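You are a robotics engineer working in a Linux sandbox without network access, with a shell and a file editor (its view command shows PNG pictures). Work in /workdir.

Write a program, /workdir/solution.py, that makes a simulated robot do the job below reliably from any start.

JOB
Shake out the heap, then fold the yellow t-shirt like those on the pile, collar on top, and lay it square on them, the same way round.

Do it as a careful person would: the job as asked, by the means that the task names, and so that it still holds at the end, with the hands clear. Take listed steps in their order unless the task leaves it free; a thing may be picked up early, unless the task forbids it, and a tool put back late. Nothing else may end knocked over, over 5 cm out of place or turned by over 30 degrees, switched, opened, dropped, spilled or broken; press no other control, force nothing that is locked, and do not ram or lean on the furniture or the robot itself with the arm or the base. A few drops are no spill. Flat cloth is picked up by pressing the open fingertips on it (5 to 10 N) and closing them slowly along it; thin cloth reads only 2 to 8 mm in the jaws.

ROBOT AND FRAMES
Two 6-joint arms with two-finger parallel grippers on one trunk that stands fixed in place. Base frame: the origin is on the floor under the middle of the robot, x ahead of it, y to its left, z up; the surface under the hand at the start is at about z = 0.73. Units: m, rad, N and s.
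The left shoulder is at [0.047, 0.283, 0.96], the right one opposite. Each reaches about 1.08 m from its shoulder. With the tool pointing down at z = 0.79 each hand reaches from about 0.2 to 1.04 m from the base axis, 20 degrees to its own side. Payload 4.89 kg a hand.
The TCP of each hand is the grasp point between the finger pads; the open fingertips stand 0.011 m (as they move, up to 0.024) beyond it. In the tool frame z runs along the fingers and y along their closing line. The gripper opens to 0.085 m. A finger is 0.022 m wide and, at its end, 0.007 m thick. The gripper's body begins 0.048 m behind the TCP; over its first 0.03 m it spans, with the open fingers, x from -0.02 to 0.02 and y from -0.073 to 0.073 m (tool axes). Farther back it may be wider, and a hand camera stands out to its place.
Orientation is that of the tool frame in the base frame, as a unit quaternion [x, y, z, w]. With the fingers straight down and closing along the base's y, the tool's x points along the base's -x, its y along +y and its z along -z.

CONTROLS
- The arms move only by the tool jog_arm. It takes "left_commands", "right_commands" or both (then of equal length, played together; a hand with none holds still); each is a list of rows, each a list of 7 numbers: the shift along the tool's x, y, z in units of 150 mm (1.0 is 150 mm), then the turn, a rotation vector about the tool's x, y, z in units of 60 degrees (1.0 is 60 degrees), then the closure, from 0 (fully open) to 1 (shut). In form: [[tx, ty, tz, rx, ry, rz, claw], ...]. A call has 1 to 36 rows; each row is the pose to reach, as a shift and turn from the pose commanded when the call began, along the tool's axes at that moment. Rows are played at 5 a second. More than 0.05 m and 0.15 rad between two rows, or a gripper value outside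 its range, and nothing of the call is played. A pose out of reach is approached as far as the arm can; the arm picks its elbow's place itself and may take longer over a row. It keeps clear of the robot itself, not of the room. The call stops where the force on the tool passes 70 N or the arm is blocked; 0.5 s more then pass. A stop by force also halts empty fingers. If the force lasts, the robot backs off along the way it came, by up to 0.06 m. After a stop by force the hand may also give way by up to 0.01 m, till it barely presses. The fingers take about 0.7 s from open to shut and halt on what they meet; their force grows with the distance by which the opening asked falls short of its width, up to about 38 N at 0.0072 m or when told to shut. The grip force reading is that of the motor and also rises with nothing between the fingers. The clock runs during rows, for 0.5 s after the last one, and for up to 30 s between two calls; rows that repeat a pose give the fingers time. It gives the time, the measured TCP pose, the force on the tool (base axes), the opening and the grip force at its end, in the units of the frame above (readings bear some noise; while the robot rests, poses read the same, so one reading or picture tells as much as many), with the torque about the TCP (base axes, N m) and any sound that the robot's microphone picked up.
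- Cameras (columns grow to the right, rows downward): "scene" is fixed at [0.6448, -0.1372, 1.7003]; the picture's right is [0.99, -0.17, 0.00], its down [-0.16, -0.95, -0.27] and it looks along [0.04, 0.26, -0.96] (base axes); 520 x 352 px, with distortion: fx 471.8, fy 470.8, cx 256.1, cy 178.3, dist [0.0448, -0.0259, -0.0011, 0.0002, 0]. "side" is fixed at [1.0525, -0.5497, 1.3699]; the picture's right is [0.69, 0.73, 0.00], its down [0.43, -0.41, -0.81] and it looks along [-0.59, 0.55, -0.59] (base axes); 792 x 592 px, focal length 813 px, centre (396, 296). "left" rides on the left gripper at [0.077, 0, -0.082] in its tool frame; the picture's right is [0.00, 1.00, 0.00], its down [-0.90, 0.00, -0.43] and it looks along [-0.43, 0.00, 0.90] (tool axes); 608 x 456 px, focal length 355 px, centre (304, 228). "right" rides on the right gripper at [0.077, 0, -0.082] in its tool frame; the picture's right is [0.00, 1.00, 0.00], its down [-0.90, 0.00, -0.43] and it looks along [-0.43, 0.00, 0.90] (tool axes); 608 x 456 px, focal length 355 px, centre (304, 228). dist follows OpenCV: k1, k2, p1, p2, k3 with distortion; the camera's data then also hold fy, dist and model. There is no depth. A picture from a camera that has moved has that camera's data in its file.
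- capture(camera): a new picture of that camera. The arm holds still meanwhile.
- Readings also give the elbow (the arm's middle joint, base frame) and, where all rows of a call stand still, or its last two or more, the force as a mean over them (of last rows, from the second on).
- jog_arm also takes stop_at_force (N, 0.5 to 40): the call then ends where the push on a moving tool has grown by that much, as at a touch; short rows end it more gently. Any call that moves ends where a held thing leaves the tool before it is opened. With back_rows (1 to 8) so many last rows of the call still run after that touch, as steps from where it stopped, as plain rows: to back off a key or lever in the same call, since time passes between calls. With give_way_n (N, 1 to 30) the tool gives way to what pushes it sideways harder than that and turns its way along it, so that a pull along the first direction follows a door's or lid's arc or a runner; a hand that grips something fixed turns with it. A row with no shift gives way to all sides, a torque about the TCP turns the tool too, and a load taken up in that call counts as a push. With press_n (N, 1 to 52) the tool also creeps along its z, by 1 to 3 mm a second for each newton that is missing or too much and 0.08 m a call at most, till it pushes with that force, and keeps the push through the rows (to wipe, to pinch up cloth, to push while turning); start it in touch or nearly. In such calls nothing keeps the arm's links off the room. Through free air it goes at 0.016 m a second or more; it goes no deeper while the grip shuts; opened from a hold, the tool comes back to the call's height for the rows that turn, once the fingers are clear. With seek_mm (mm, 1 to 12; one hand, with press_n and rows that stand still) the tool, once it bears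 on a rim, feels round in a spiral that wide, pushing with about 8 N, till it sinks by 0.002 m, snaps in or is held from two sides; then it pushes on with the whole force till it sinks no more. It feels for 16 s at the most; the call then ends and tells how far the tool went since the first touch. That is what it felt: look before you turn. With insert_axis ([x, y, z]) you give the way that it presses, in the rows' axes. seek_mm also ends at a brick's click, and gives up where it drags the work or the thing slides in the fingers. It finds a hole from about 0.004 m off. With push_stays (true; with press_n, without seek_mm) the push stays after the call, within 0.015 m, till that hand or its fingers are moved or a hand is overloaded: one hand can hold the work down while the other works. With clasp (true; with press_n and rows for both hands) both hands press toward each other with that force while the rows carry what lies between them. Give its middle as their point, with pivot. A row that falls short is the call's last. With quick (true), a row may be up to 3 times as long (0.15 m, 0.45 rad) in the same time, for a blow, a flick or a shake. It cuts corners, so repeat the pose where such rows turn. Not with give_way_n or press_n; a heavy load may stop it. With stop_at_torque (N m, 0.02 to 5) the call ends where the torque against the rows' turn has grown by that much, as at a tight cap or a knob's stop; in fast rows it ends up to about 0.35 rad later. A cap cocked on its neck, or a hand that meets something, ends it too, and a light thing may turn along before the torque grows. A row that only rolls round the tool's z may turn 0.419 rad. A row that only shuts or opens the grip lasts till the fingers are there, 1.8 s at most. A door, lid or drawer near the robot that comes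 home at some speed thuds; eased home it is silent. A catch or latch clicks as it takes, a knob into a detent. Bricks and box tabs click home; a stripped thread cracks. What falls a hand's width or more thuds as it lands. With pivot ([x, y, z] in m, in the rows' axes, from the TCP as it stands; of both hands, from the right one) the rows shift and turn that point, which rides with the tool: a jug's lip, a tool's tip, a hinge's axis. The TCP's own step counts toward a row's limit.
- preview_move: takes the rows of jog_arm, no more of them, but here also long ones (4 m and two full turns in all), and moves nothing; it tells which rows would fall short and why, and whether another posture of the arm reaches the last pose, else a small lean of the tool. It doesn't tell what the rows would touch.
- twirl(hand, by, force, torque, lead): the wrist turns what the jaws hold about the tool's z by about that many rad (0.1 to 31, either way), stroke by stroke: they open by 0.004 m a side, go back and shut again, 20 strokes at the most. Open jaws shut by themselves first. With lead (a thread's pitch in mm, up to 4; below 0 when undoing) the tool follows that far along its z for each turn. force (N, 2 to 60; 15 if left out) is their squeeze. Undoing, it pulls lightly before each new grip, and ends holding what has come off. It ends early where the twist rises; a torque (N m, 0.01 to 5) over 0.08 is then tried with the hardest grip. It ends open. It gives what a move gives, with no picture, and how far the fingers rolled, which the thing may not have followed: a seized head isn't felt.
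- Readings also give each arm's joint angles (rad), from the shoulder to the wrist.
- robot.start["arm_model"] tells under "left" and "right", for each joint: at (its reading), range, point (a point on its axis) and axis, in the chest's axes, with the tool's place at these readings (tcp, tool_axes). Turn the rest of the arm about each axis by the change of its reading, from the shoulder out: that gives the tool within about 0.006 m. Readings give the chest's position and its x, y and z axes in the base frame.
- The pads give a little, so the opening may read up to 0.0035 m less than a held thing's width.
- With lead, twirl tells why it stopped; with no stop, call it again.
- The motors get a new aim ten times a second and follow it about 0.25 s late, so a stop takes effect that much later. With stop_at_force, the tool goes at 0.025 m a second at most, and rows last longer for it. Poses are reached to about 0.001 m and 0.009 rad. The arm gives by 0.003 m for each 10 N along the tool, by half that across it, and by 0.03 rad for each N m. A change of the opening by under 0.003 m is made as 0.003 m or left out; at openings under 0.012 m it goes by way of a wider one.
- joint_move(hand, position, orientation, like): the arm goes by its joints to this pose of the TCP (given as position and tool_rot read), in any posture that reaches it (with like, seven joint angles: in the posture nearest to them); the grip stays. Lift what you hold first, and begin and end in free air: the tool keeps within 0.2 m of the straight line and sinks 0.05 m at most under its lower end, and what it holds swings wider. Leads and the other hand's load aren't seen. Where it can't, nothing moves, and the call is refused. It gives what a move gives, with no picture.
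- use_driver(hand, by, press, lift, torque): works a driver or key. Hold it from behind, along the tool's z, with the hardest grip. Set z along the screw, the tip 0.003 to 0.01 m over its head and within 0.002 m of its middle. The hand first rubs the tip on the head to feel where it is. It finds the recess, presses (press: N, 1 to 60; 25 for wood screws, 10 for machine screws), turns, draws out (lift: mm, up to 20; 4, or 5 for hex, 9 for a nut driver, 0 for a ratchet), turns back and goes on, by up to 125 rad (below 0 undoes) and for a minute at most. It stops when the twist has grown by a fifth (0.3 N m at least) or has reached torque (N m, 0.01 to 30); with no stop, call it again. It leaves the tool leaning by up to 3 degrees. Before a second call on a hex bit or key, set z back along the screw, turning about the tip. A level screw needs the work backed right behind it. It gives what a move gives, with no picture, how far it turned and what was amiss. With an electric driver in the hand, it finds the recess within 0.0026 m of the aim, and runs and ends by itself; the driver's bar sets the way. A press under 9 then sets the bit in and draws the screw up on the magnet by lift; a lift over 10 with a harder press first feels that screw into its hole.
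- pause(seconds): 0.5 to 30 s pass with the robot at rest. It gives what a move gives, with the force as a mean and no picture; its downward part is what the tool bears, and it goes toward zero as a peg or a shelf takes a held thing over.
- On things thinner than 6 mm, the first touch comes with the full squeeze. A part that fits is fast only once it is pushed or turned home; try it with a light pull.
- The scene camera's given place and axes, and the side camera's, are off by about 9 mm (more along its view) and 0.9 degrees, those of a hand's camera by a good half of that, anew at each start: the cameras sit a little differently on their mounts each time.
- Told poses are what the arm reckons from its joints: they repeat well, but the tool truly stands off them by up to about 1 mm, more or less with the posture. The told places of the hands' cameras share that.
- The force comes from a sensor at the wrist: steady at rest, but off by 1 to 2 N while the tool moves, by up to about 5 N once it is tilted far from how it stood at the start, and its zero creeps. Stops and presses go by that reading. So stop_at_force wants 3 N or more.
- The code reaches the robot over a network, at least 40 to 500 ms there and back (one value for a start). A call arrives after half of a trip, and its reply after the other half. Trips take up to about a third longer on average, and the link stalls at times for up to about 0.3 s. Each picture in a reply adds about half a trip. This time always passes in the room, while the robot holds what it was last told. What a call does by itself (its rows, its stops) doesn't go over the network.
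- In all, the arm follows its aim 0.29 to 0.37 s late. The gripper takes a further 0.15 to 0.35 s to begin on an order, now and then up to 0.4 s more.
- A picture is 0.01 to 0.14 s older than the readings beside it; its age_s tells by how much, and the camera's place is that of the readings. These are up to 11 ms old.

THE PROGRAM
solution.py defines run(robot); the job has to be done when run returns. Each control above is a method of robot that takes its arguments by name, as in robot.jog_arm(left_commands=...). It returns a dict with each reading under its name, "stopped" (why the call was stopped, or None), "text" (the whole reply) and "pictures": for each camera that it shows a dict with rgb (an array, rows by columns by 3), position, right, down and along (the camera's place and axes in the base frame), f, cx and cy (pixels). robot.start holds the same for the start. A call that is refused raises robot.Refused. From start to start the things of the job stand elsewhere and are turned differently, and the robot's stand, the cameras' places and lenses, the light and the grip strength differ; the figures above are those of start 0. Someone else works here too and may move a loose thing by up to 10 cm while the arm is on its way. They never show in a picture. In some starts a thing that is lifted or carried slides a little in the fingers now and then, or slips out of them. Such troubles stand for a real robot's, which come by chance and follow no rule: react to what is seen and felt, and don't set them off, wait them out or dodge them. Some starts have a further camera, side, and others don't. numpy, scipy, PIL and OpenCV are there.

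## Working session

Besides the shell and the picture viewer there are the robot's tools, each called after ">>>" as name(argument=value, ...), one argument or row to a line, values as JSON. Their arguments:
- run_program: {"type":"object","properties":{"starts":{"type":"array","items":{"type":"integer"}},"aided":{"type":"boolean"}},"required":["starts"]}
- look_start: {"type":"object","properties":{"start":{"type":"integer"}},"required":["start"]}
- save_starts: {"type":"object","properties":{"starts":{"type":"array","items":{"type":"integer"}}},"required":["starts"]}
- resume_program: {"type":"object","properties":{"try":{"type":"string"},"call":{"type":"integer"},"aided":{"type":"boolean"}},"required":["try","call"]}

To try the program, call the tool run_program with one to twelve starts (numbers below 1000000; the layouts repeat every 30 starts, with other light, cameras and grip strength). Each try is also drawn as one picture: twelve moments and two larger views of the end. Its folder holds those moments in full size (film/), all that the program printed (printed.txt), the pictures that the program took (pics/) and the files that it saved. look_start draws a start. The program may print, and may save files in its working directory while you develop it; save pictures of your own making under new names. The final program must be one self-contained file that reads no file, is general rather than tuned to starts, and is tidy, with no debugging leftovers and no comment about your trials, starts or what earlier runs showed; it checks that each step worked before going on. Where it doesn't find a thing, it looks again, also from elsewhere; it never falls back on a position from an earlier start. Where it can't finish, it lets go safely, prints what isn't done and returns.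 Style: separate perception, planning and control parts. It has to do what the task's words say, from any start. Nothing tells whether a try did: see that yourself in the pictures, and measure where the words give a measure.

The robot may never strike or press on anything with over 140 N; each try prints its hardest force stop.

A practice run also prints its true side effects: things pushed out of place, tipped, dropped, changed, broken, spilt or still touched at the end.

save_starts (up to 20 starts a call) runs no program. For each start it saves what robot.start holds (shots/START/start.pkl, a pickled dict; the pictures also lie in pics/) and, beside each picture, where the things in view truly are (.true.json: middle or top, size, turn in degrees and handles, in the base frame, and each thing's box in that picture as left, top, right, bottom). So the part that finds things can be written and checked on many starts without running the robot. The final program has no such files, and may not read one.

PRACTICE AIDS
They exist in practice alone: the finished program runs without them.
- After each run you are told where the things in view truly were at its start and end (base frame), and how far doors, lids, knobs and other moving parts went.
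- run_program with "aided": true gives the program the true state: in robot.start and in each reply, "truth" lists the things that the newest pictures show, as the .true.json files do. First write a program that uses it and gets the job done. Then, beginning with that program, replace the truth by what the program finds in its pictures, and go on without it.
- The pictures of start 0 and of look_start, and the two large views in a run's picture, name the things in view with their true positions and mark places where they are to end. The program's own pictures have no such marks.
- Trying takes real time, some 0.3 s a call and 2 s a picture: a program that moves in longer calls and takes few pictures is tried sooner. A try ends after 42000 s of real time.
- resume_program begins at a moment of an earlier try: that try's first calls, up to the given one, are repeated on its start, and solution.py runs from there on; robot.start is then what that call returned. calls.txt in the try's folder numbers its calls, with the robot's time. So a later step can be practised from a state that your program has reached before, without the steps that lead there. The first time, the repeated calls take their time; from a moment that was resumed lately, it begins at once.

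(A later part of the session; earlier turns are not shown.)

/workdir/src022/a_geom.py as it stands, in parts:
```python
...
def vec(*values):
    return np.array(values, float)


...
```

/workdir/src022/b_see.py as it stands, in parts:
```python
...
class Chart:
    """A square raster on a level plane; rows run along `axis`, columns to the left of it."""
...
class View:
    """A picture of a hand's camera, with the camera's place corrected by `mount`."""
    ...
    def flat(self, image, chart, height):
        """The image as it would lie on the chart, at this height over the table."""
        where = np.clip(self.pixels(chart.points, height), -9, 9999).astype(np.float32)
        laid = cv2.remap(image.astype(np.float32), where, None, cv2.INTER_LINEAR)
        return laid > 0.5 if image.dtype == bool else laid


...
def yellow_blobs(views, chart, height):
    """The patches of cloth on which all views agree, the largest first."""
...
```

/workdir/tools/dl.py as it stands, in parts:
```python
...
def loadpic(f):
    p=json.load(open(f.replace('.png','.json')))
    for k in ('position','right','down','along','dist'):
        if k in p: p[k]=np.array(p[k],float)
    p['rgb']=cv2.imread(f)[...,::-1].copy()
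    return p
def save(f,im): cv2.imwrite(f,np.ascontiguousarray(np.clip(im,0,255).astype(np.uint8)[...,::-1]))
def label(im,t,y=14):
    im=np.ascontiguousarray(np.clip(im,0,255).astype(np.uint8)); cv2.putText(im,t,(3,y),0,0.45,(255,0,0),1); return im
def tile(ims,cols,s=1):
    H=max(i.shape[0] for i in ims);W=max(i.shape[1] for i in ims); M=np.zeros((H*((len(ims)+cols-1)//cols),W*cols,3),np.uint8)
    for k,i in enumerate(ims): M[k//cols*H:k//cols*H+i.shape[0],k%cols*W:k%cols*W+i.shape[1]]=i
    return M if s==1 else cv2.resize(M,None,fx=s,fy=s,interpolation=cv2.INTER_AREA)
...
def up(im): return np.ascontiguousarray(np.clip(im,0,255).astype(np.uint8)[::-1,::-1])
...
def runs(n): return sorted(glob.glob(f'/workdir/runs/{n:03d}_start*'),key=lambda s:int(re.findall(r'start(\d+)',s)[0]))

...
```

View /workdir/tmp/a.png

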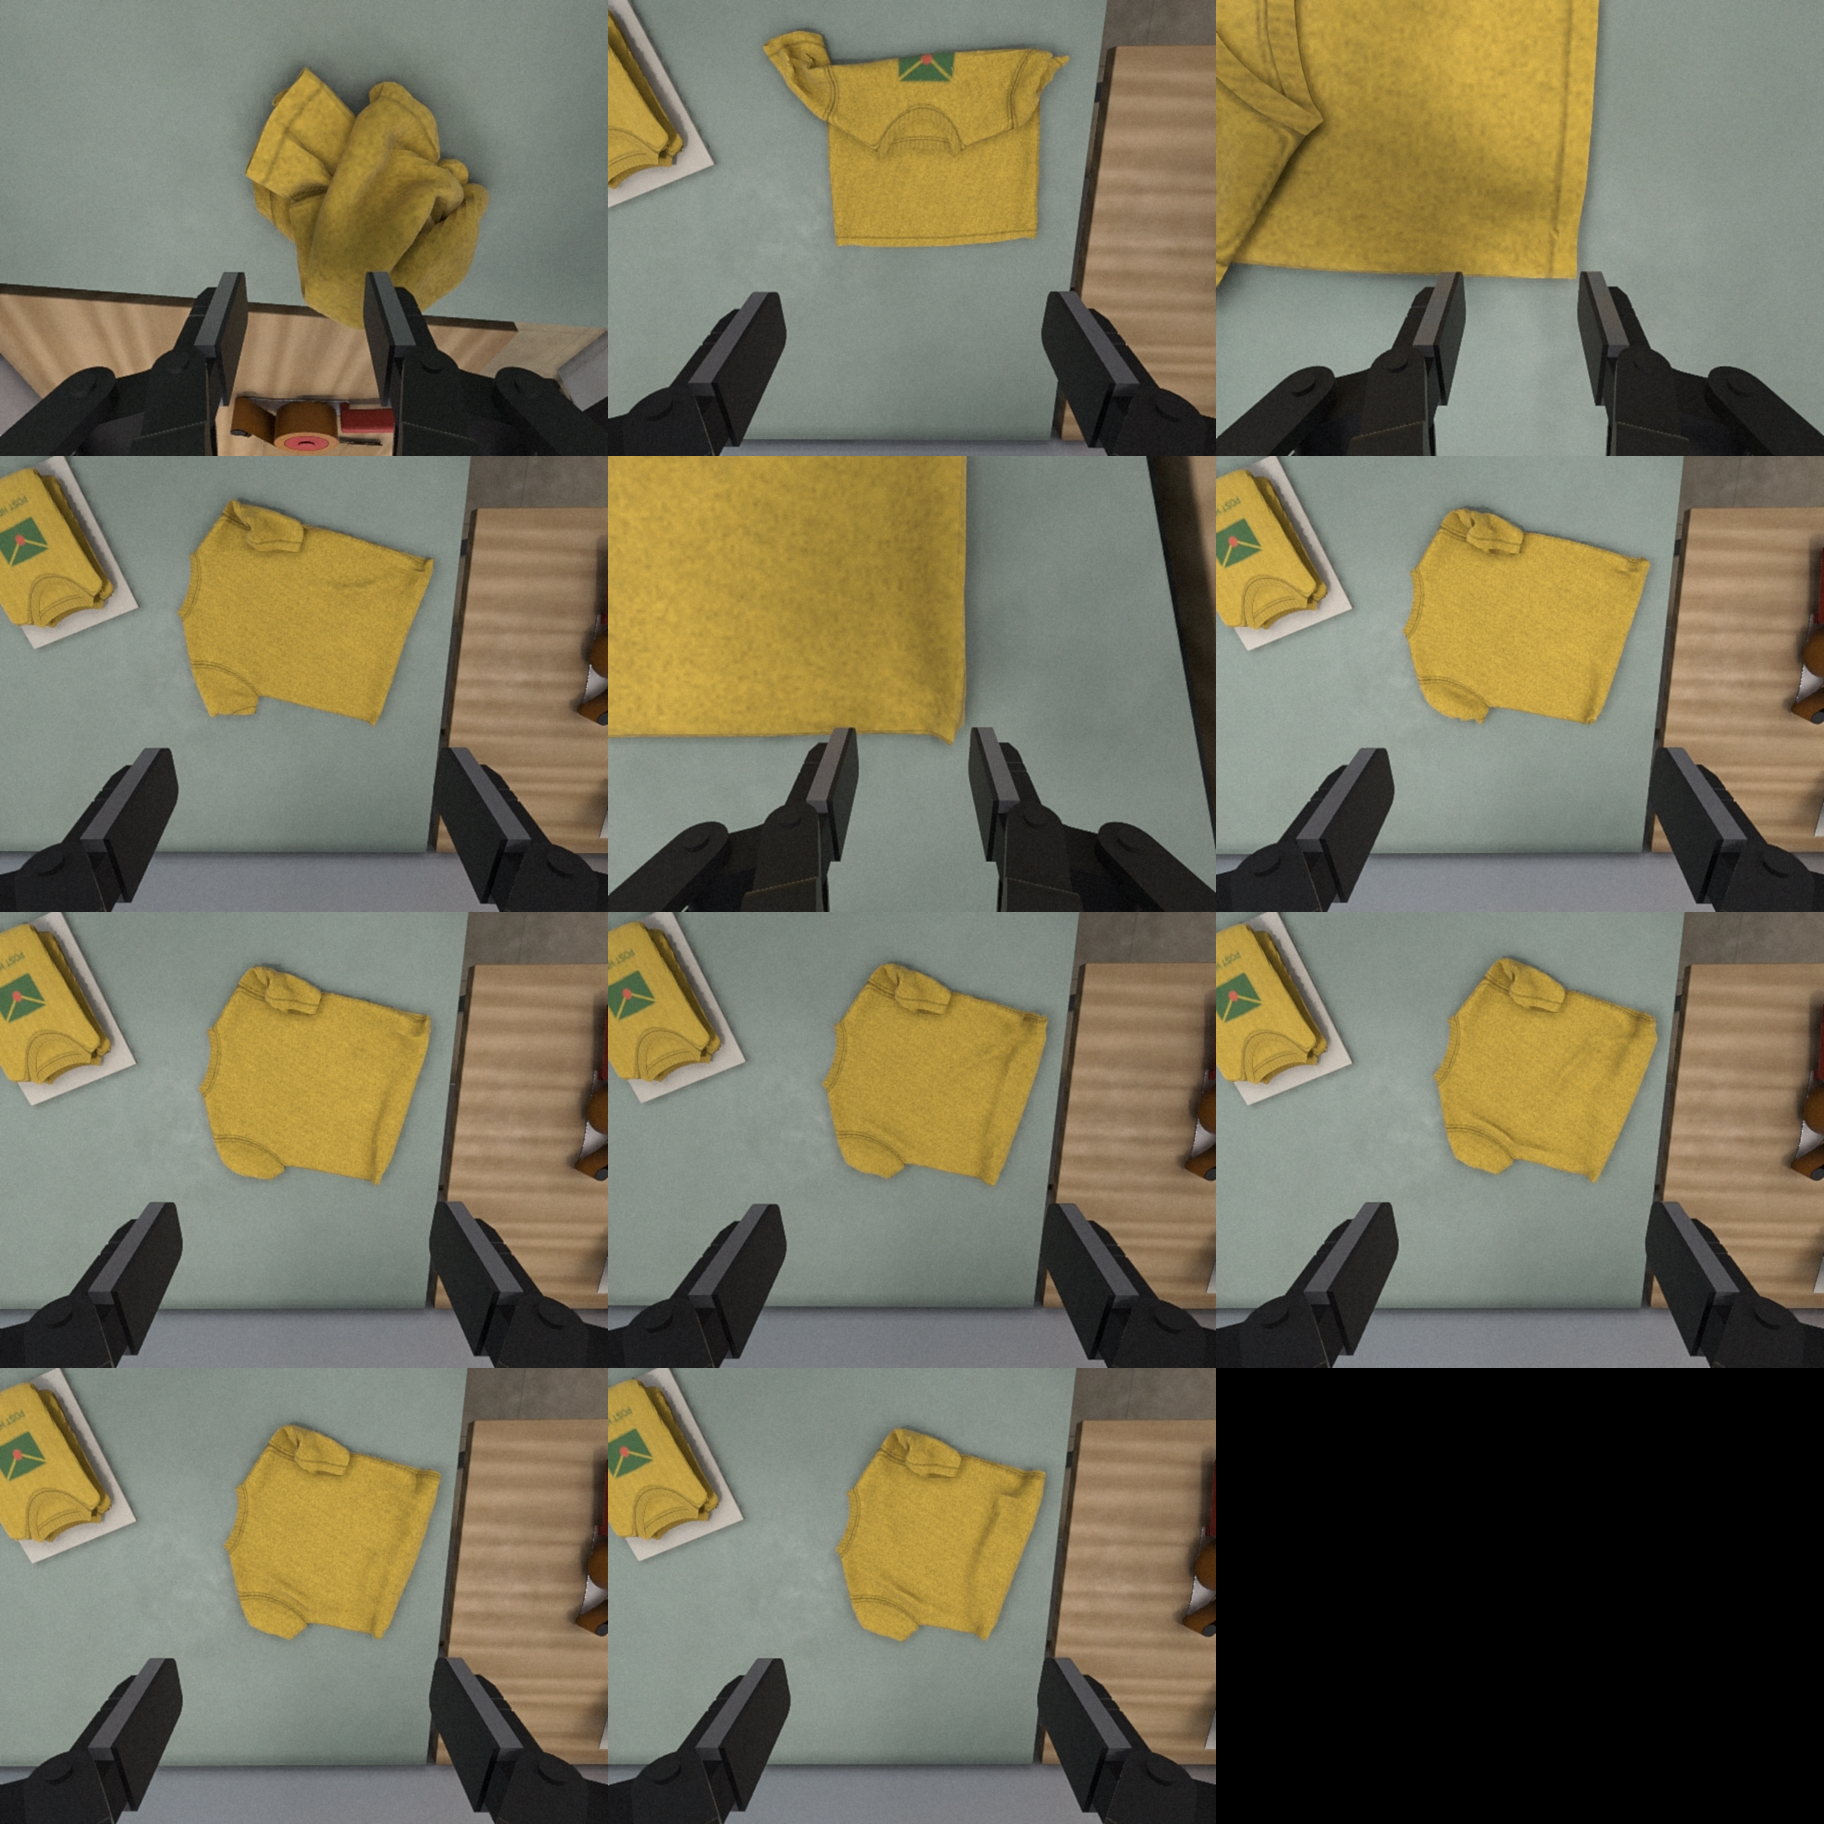

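View /workdir/tmp/j.png

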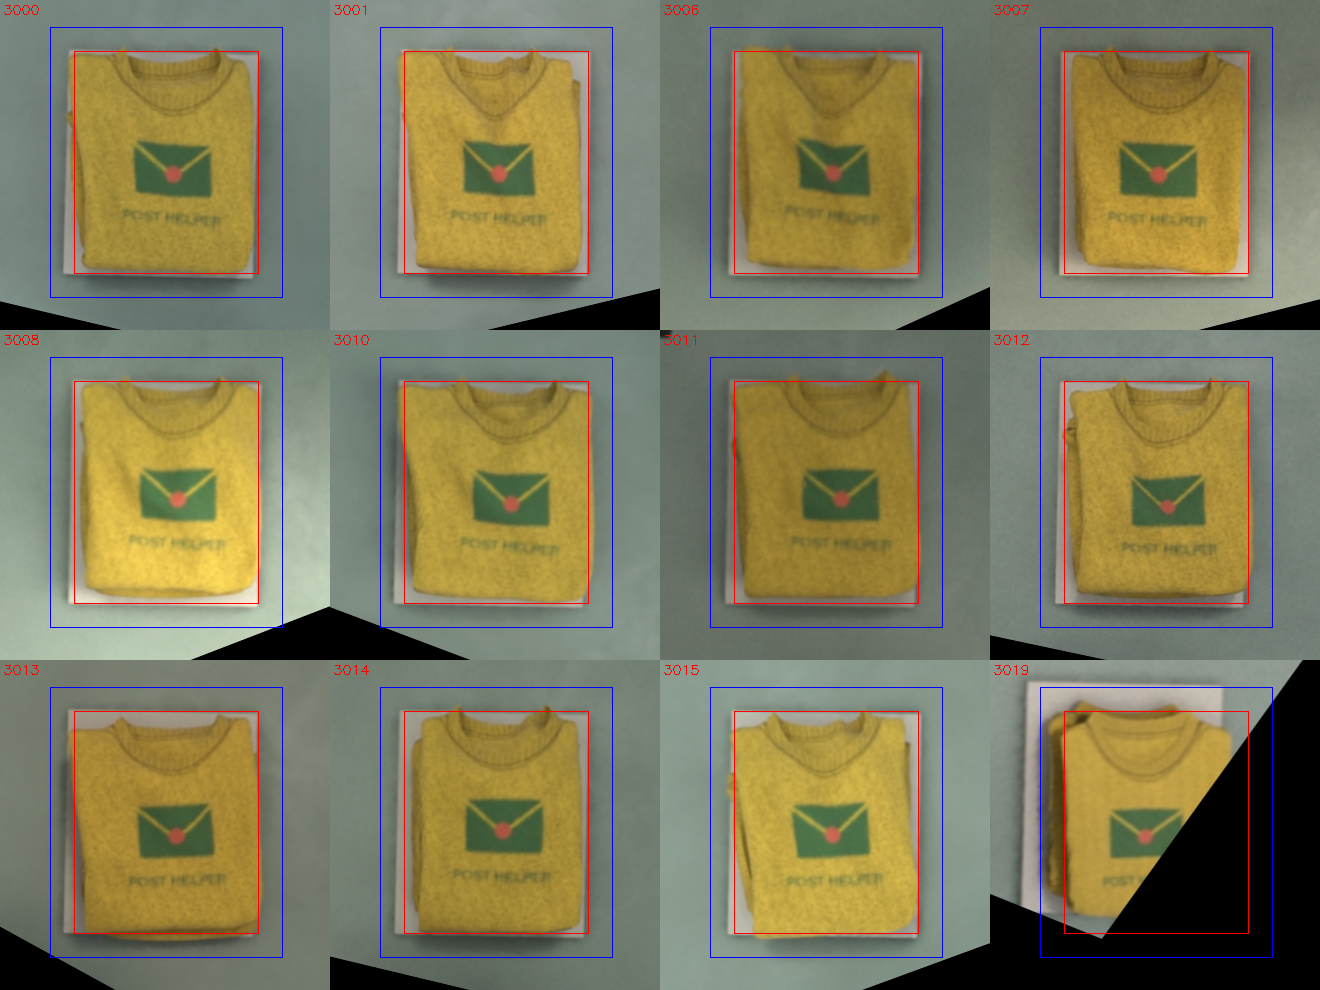

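```bash
cd /workdir; cat tools/build.sh; echo ----; cat tools/ed.py; echo ----; cat src/z_dev.py; echo ----; cat src/z_vars.py; echo ----; ls src tools tmp | head -150; ls runs | sed 's/_start.*//' | uniq -c
```

```text
cd /workdir; cat src/a_geom.py src/b_see.py src/b_see2.py src/c_arm.py src/d_plan.py src/e_control.py src/f_job.py "$@" > solution.py
----
def sub(f,a,b):
    f='/workdir/src/'+f; s=open(f).read(); assert s.count(a)==1,(f,a,s.count(a)); open(f,'w').write(s.replace(a,b))
def between(f,a,b,new):
    f='/workdir/src/'+f; s=open(f).read(); i=s.index(a); j=s.index(b,i+1) if b else len(s); open(f,'w').write(s[:i]+new+s[j:])
----


import json, time
IDS = {5654: 0, 6040: 1, 5521: 2, 6331: 3, 6543: 4, 5426: 5, 6374: 6, 6185: 7, 5497: 8, 6056: 9, 6564: 10, 6791: 11, 6858: 12, 5162: 13, 6817: 14, 5617: 15, 6449: 16, 6005: 17, 5604: 18, 5408: 19, 5510: 20, 5704: 21, 5434: 22, 6013: 23, 6452: 24, 5969: 25, 5997: 26, 6542: 27, 4992: 28, 6894: 29}
DEV = dict(calls=0, t=time.time(), tag="survey", pics=0)
def start_id(robot):
    x = robot.start["left_position"][0] * 1e4
    for n, xy in {32: (0.5437, 0.1351), 62: (0.5566, 0.0644), 92: (0.5556, 0.0675), 122: (0.5734, 0.1614)}.items():
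        if length(vec(*robot.start["left_position"][:2]) - xy) < 0.0006: return n
    return IDS[min(IDS, key=lambda k: abs(k - x))]
def show(v):
    if isinstance(v, Box): return "%s %.4f %.4f %.4f %.4f" % (np.round(v.centre, 4).tolist(), heading(v.axis), v.length, v.width, v.height)
    return np.round(v, 4).tolist() if isinstance(v, (np.ndarray, float)) else v
def log(*a):
    with open("log.txt", "a") as f:
        print(*map(show, a), file=f)
def hook(owner, name, before=None, after=None):
    old = globals()[name] if owner is None else getattr(owner, name)
    def new(*a, **k):
        if isinstance(before, str): DEV["tag"] = before
        elif before: before(*a, **k)
        r = old(*a, **k)
        if after: after(r, *a, **k)
        return r
    if owner is None: globals()[name] = new
    else: setattr(owner, name, new)
def log_move(_, h, part, options):
    DEV["calls"] += 1
    r = h.reading
    notes = sorted({l for l in r["text"].split("\n") if not l.startswith(("left_", "right_", "clock", "chest", "left joints", "right joints"))})
    log("#%d t=%.1f %s %d rows %.0fs" % (DEV["calls"], r["clock"], DEV["tag"], len(next(iter(part.values()))), time.time() - DEV["t"]),
        *["%s%s f%s o%.4f" % (s[0], np.round(h.measured(s, w[-1])[:6], 3).tolist(), np.round(r[s + "_contact_force"], 0).tolist(), r[s + "_opening"]) for s, w in part.items()], *notes)
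    if DEV["tag"] == "T" and "right" in part and part["right"][0, SHUT]: log("rows", part["right"][:, :6].round(3))
    DEV["t"] = time.time()
def log_picture(r, rd):
    DEV["calls"] += 1
    DEV["pics"] += 1
    t = [x for x in r.get("truth") or [] if x["name"].startswith("yellow")]
    log("#%d PIC %d %s" % (DEV["calls"], DEV["pics"], DEV["tag"]), json.dumps({k: t[0][k] for k in ("lies_open", "top_z") if k in t[0]}) if t else "")
    with open("pics.jsonl", "a") as f:
        print(json.dumps(dict(call=DEV["calls"], cam="right", tag=DEV["tag"], truth=r.get("truth"), tcp=list(rd["right_position"]), rot=list(rd["right_tool_rot"]), opening=rd["right_opening"])), file=f)
def dev_picture(self):
    reply = self.robot.capture(camera="right")
    log_picture(reply, self.reading)
    return {**reply["pictures"]["right"], "tool": frames(self.measured("right", self.now["right"])), "opening": self.reading["right_opening"]}
Hands.picture = dev_picture
hook(Hands, "jog", after=log_move)
hook(Eye, "pile", after=lambda r, e, *a: log("pile", r[0], e.mount))
hook(Layout, "__init__", after=lambda r, l, t, p: (DEV.update(layout=l), log("table", t[:, 0].min(), t[:, 1].max(), l.line, l.foot, l.angle, l.pull)))
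hook(Job, "shake", "heap")
hook(None, "shake_ways", "S1")
hook(None, "spread_ways", "S2")
hook(None, "side_fold_ways", lambda s, b, sign, *a: DEV.update(tag="F1" if sign < 0 else "F2"), lambda r, s, b, sign, *a: log("shirt", s, b.area, len(r), [round(extent(s, b, u, sign), 3) for u in (-0.18, -0.1, 0, 0.1, 0.15)]))
hook(None, "cross_fold_ways", "X", lambda r, s, b, *a: log("strip", s, b.fill))
hook(None, "outline_shift", after=lambda r, *a: log("shift", r))
hook(None, "dot_bearing", after=lambda r, v, g, d, e: log("bearing", r and r - e))
hook(Tow, "__init__", after=lambda r, t, k, p, s: log("tow", s, t.steering.round(2), off_square(t.outcome, p), wrap(heading(t.outcome.axis) - heading(p.axis))))
hook(Job, "confirm_pile", "P")
hook(Job, "measure_packet", "K", lambda r, j, *a: log("packet", r[0], r[1], j.blob.fill))
hook(Job, "tow", "T")
hook(Job, "find_packet", "L", lambda r, j, *a: log("laid", r[0], j.pile.local(r[0].centre), wrap(heading(r[0].axis) - heading(j.pile.axis)), off_square(r[0], j.pile), r[1]))
def last_looks(_, job):
    DEV["tag"] = "E"
    job.eye.view_from(plan_look(job.pile.centre, 0.4, (0.0,), 0.45), -0.5)
    job.eye.view_from(plan_look(job.pile.centre, 0.35, (-1.57,), 0.5), -0.5)
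plain_stack = Job.stack
def dev_stack(job):
    try: plain_stack(job)
    finally: last_looks(None, job)
Job.stack = dev_stack
def choose(robot):
    var = VARS.get(start_id(robot), {})
    log("variant", var)
    globals().update(var)
hook(None, "run", choose)
----
VARS = {}
----
src:
a_geom.py
b_see.py
b_see2.py
c_arm.py
d_plan.py
e_control.py
f_job.py
z_dev.py
z_vars.py

tmp:
a.png
a21.png
b.png
b21.png
c.png
d.py
e1.py
e2.py
e3.py
e4.py
e5.py
e6.py
e7.py
f.py
f2.py
feas.py
feas2.py
fit.py
g.py
g2.py
g3.py
j.png
judge.py
k.py
l.py
left.png
log.txt
m.py
n.py
o1.txt
p.py
pics.jsonl
probe.py
q.py
right.png
scene.png
side.png
sol010.py
sol017.py
sol022.py
t.py
t1.txt
t2
t2.txt
t_0.png
t_14.png
t_16.png
t_18.png
t_2.png
t_20.png
t_23.png
t_26.png
t_5.png
t_6.png
t_7.png
t_8.png
t_b.py
u.py
v.py
v0.py
v1.py
v2.py
v3.py
v4.py
v5.py
vars_keep.py
w.py
w2.py
x.py
y.png
y.py
z.py

tools:
build.sh
cases.py
dl.py
ed.py
fake.py
fin.py
lib.py
mont.py
sheet.py
synth.py
towfit.py
      1 002
      1 004
      1 005
      4 006
     12 007
     12 008
     12 009
     12 010
      1 011
      1 012
     12 013
     12 014
     12 015
     12 016
     12 017
      1 018
     12 020
     12 021
     12 022
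     12 023
     12 024
```

```bash
cd /workdir; cat > tmp/sl.py <<'E'
exec(open('/workdir/tools/dl.py').read())
CAM=np.array([[0,1,0],[-0.9023,0,-0.4311],[-0.4311,0,0.9023]])
def load(f):
    p=loadpic(f); A=np.array([p['right'],p['down'],p['along']]); rot=A.T@CAM
    p['tool']=(p['position']-rot@vec(0.077,0,-0.082),rot); p['opening']=0.085; return p
def stage(r):
    F=[f for f in sorted(glob.glob(r+'/pics/*_right.png')) if not os.path.basename(f).startswith('000')]
    n=[int(os.path.basename(f)[:3]) for f in F]
    ks=[i for i in range(1,len(n)) if n[i]-n[i-1]>=6]
    return F,ks
if __name__=='__main__':
  ims=[];ims2=[]
  for n in map(int,sys.argv[1:]):
    for r in runs(n):
        F,ks=stage(r)
        for k,out,half in ((ks[0],ims,0.27),(ks[1],ims2,0.27)):
            v=View(load(F[k]))
            b=max(yellow_blobs([v],Chart((0.7,0),0.6,0.004),0.004),key=lambda b:b.area)
            ch=Chart(b.centre,half,half/130)
            out.append(label(up(v.flat(v.rgb,ch,0.004)),'%d/%s'%(n,r.split('start')[1])))
  save('tmp/a.png',tile(ims,6)); save('tmp/b.png',tile(ims2,6))
E
python3 tmp/sl.py 22 23 24
```

```text
(no output)
```

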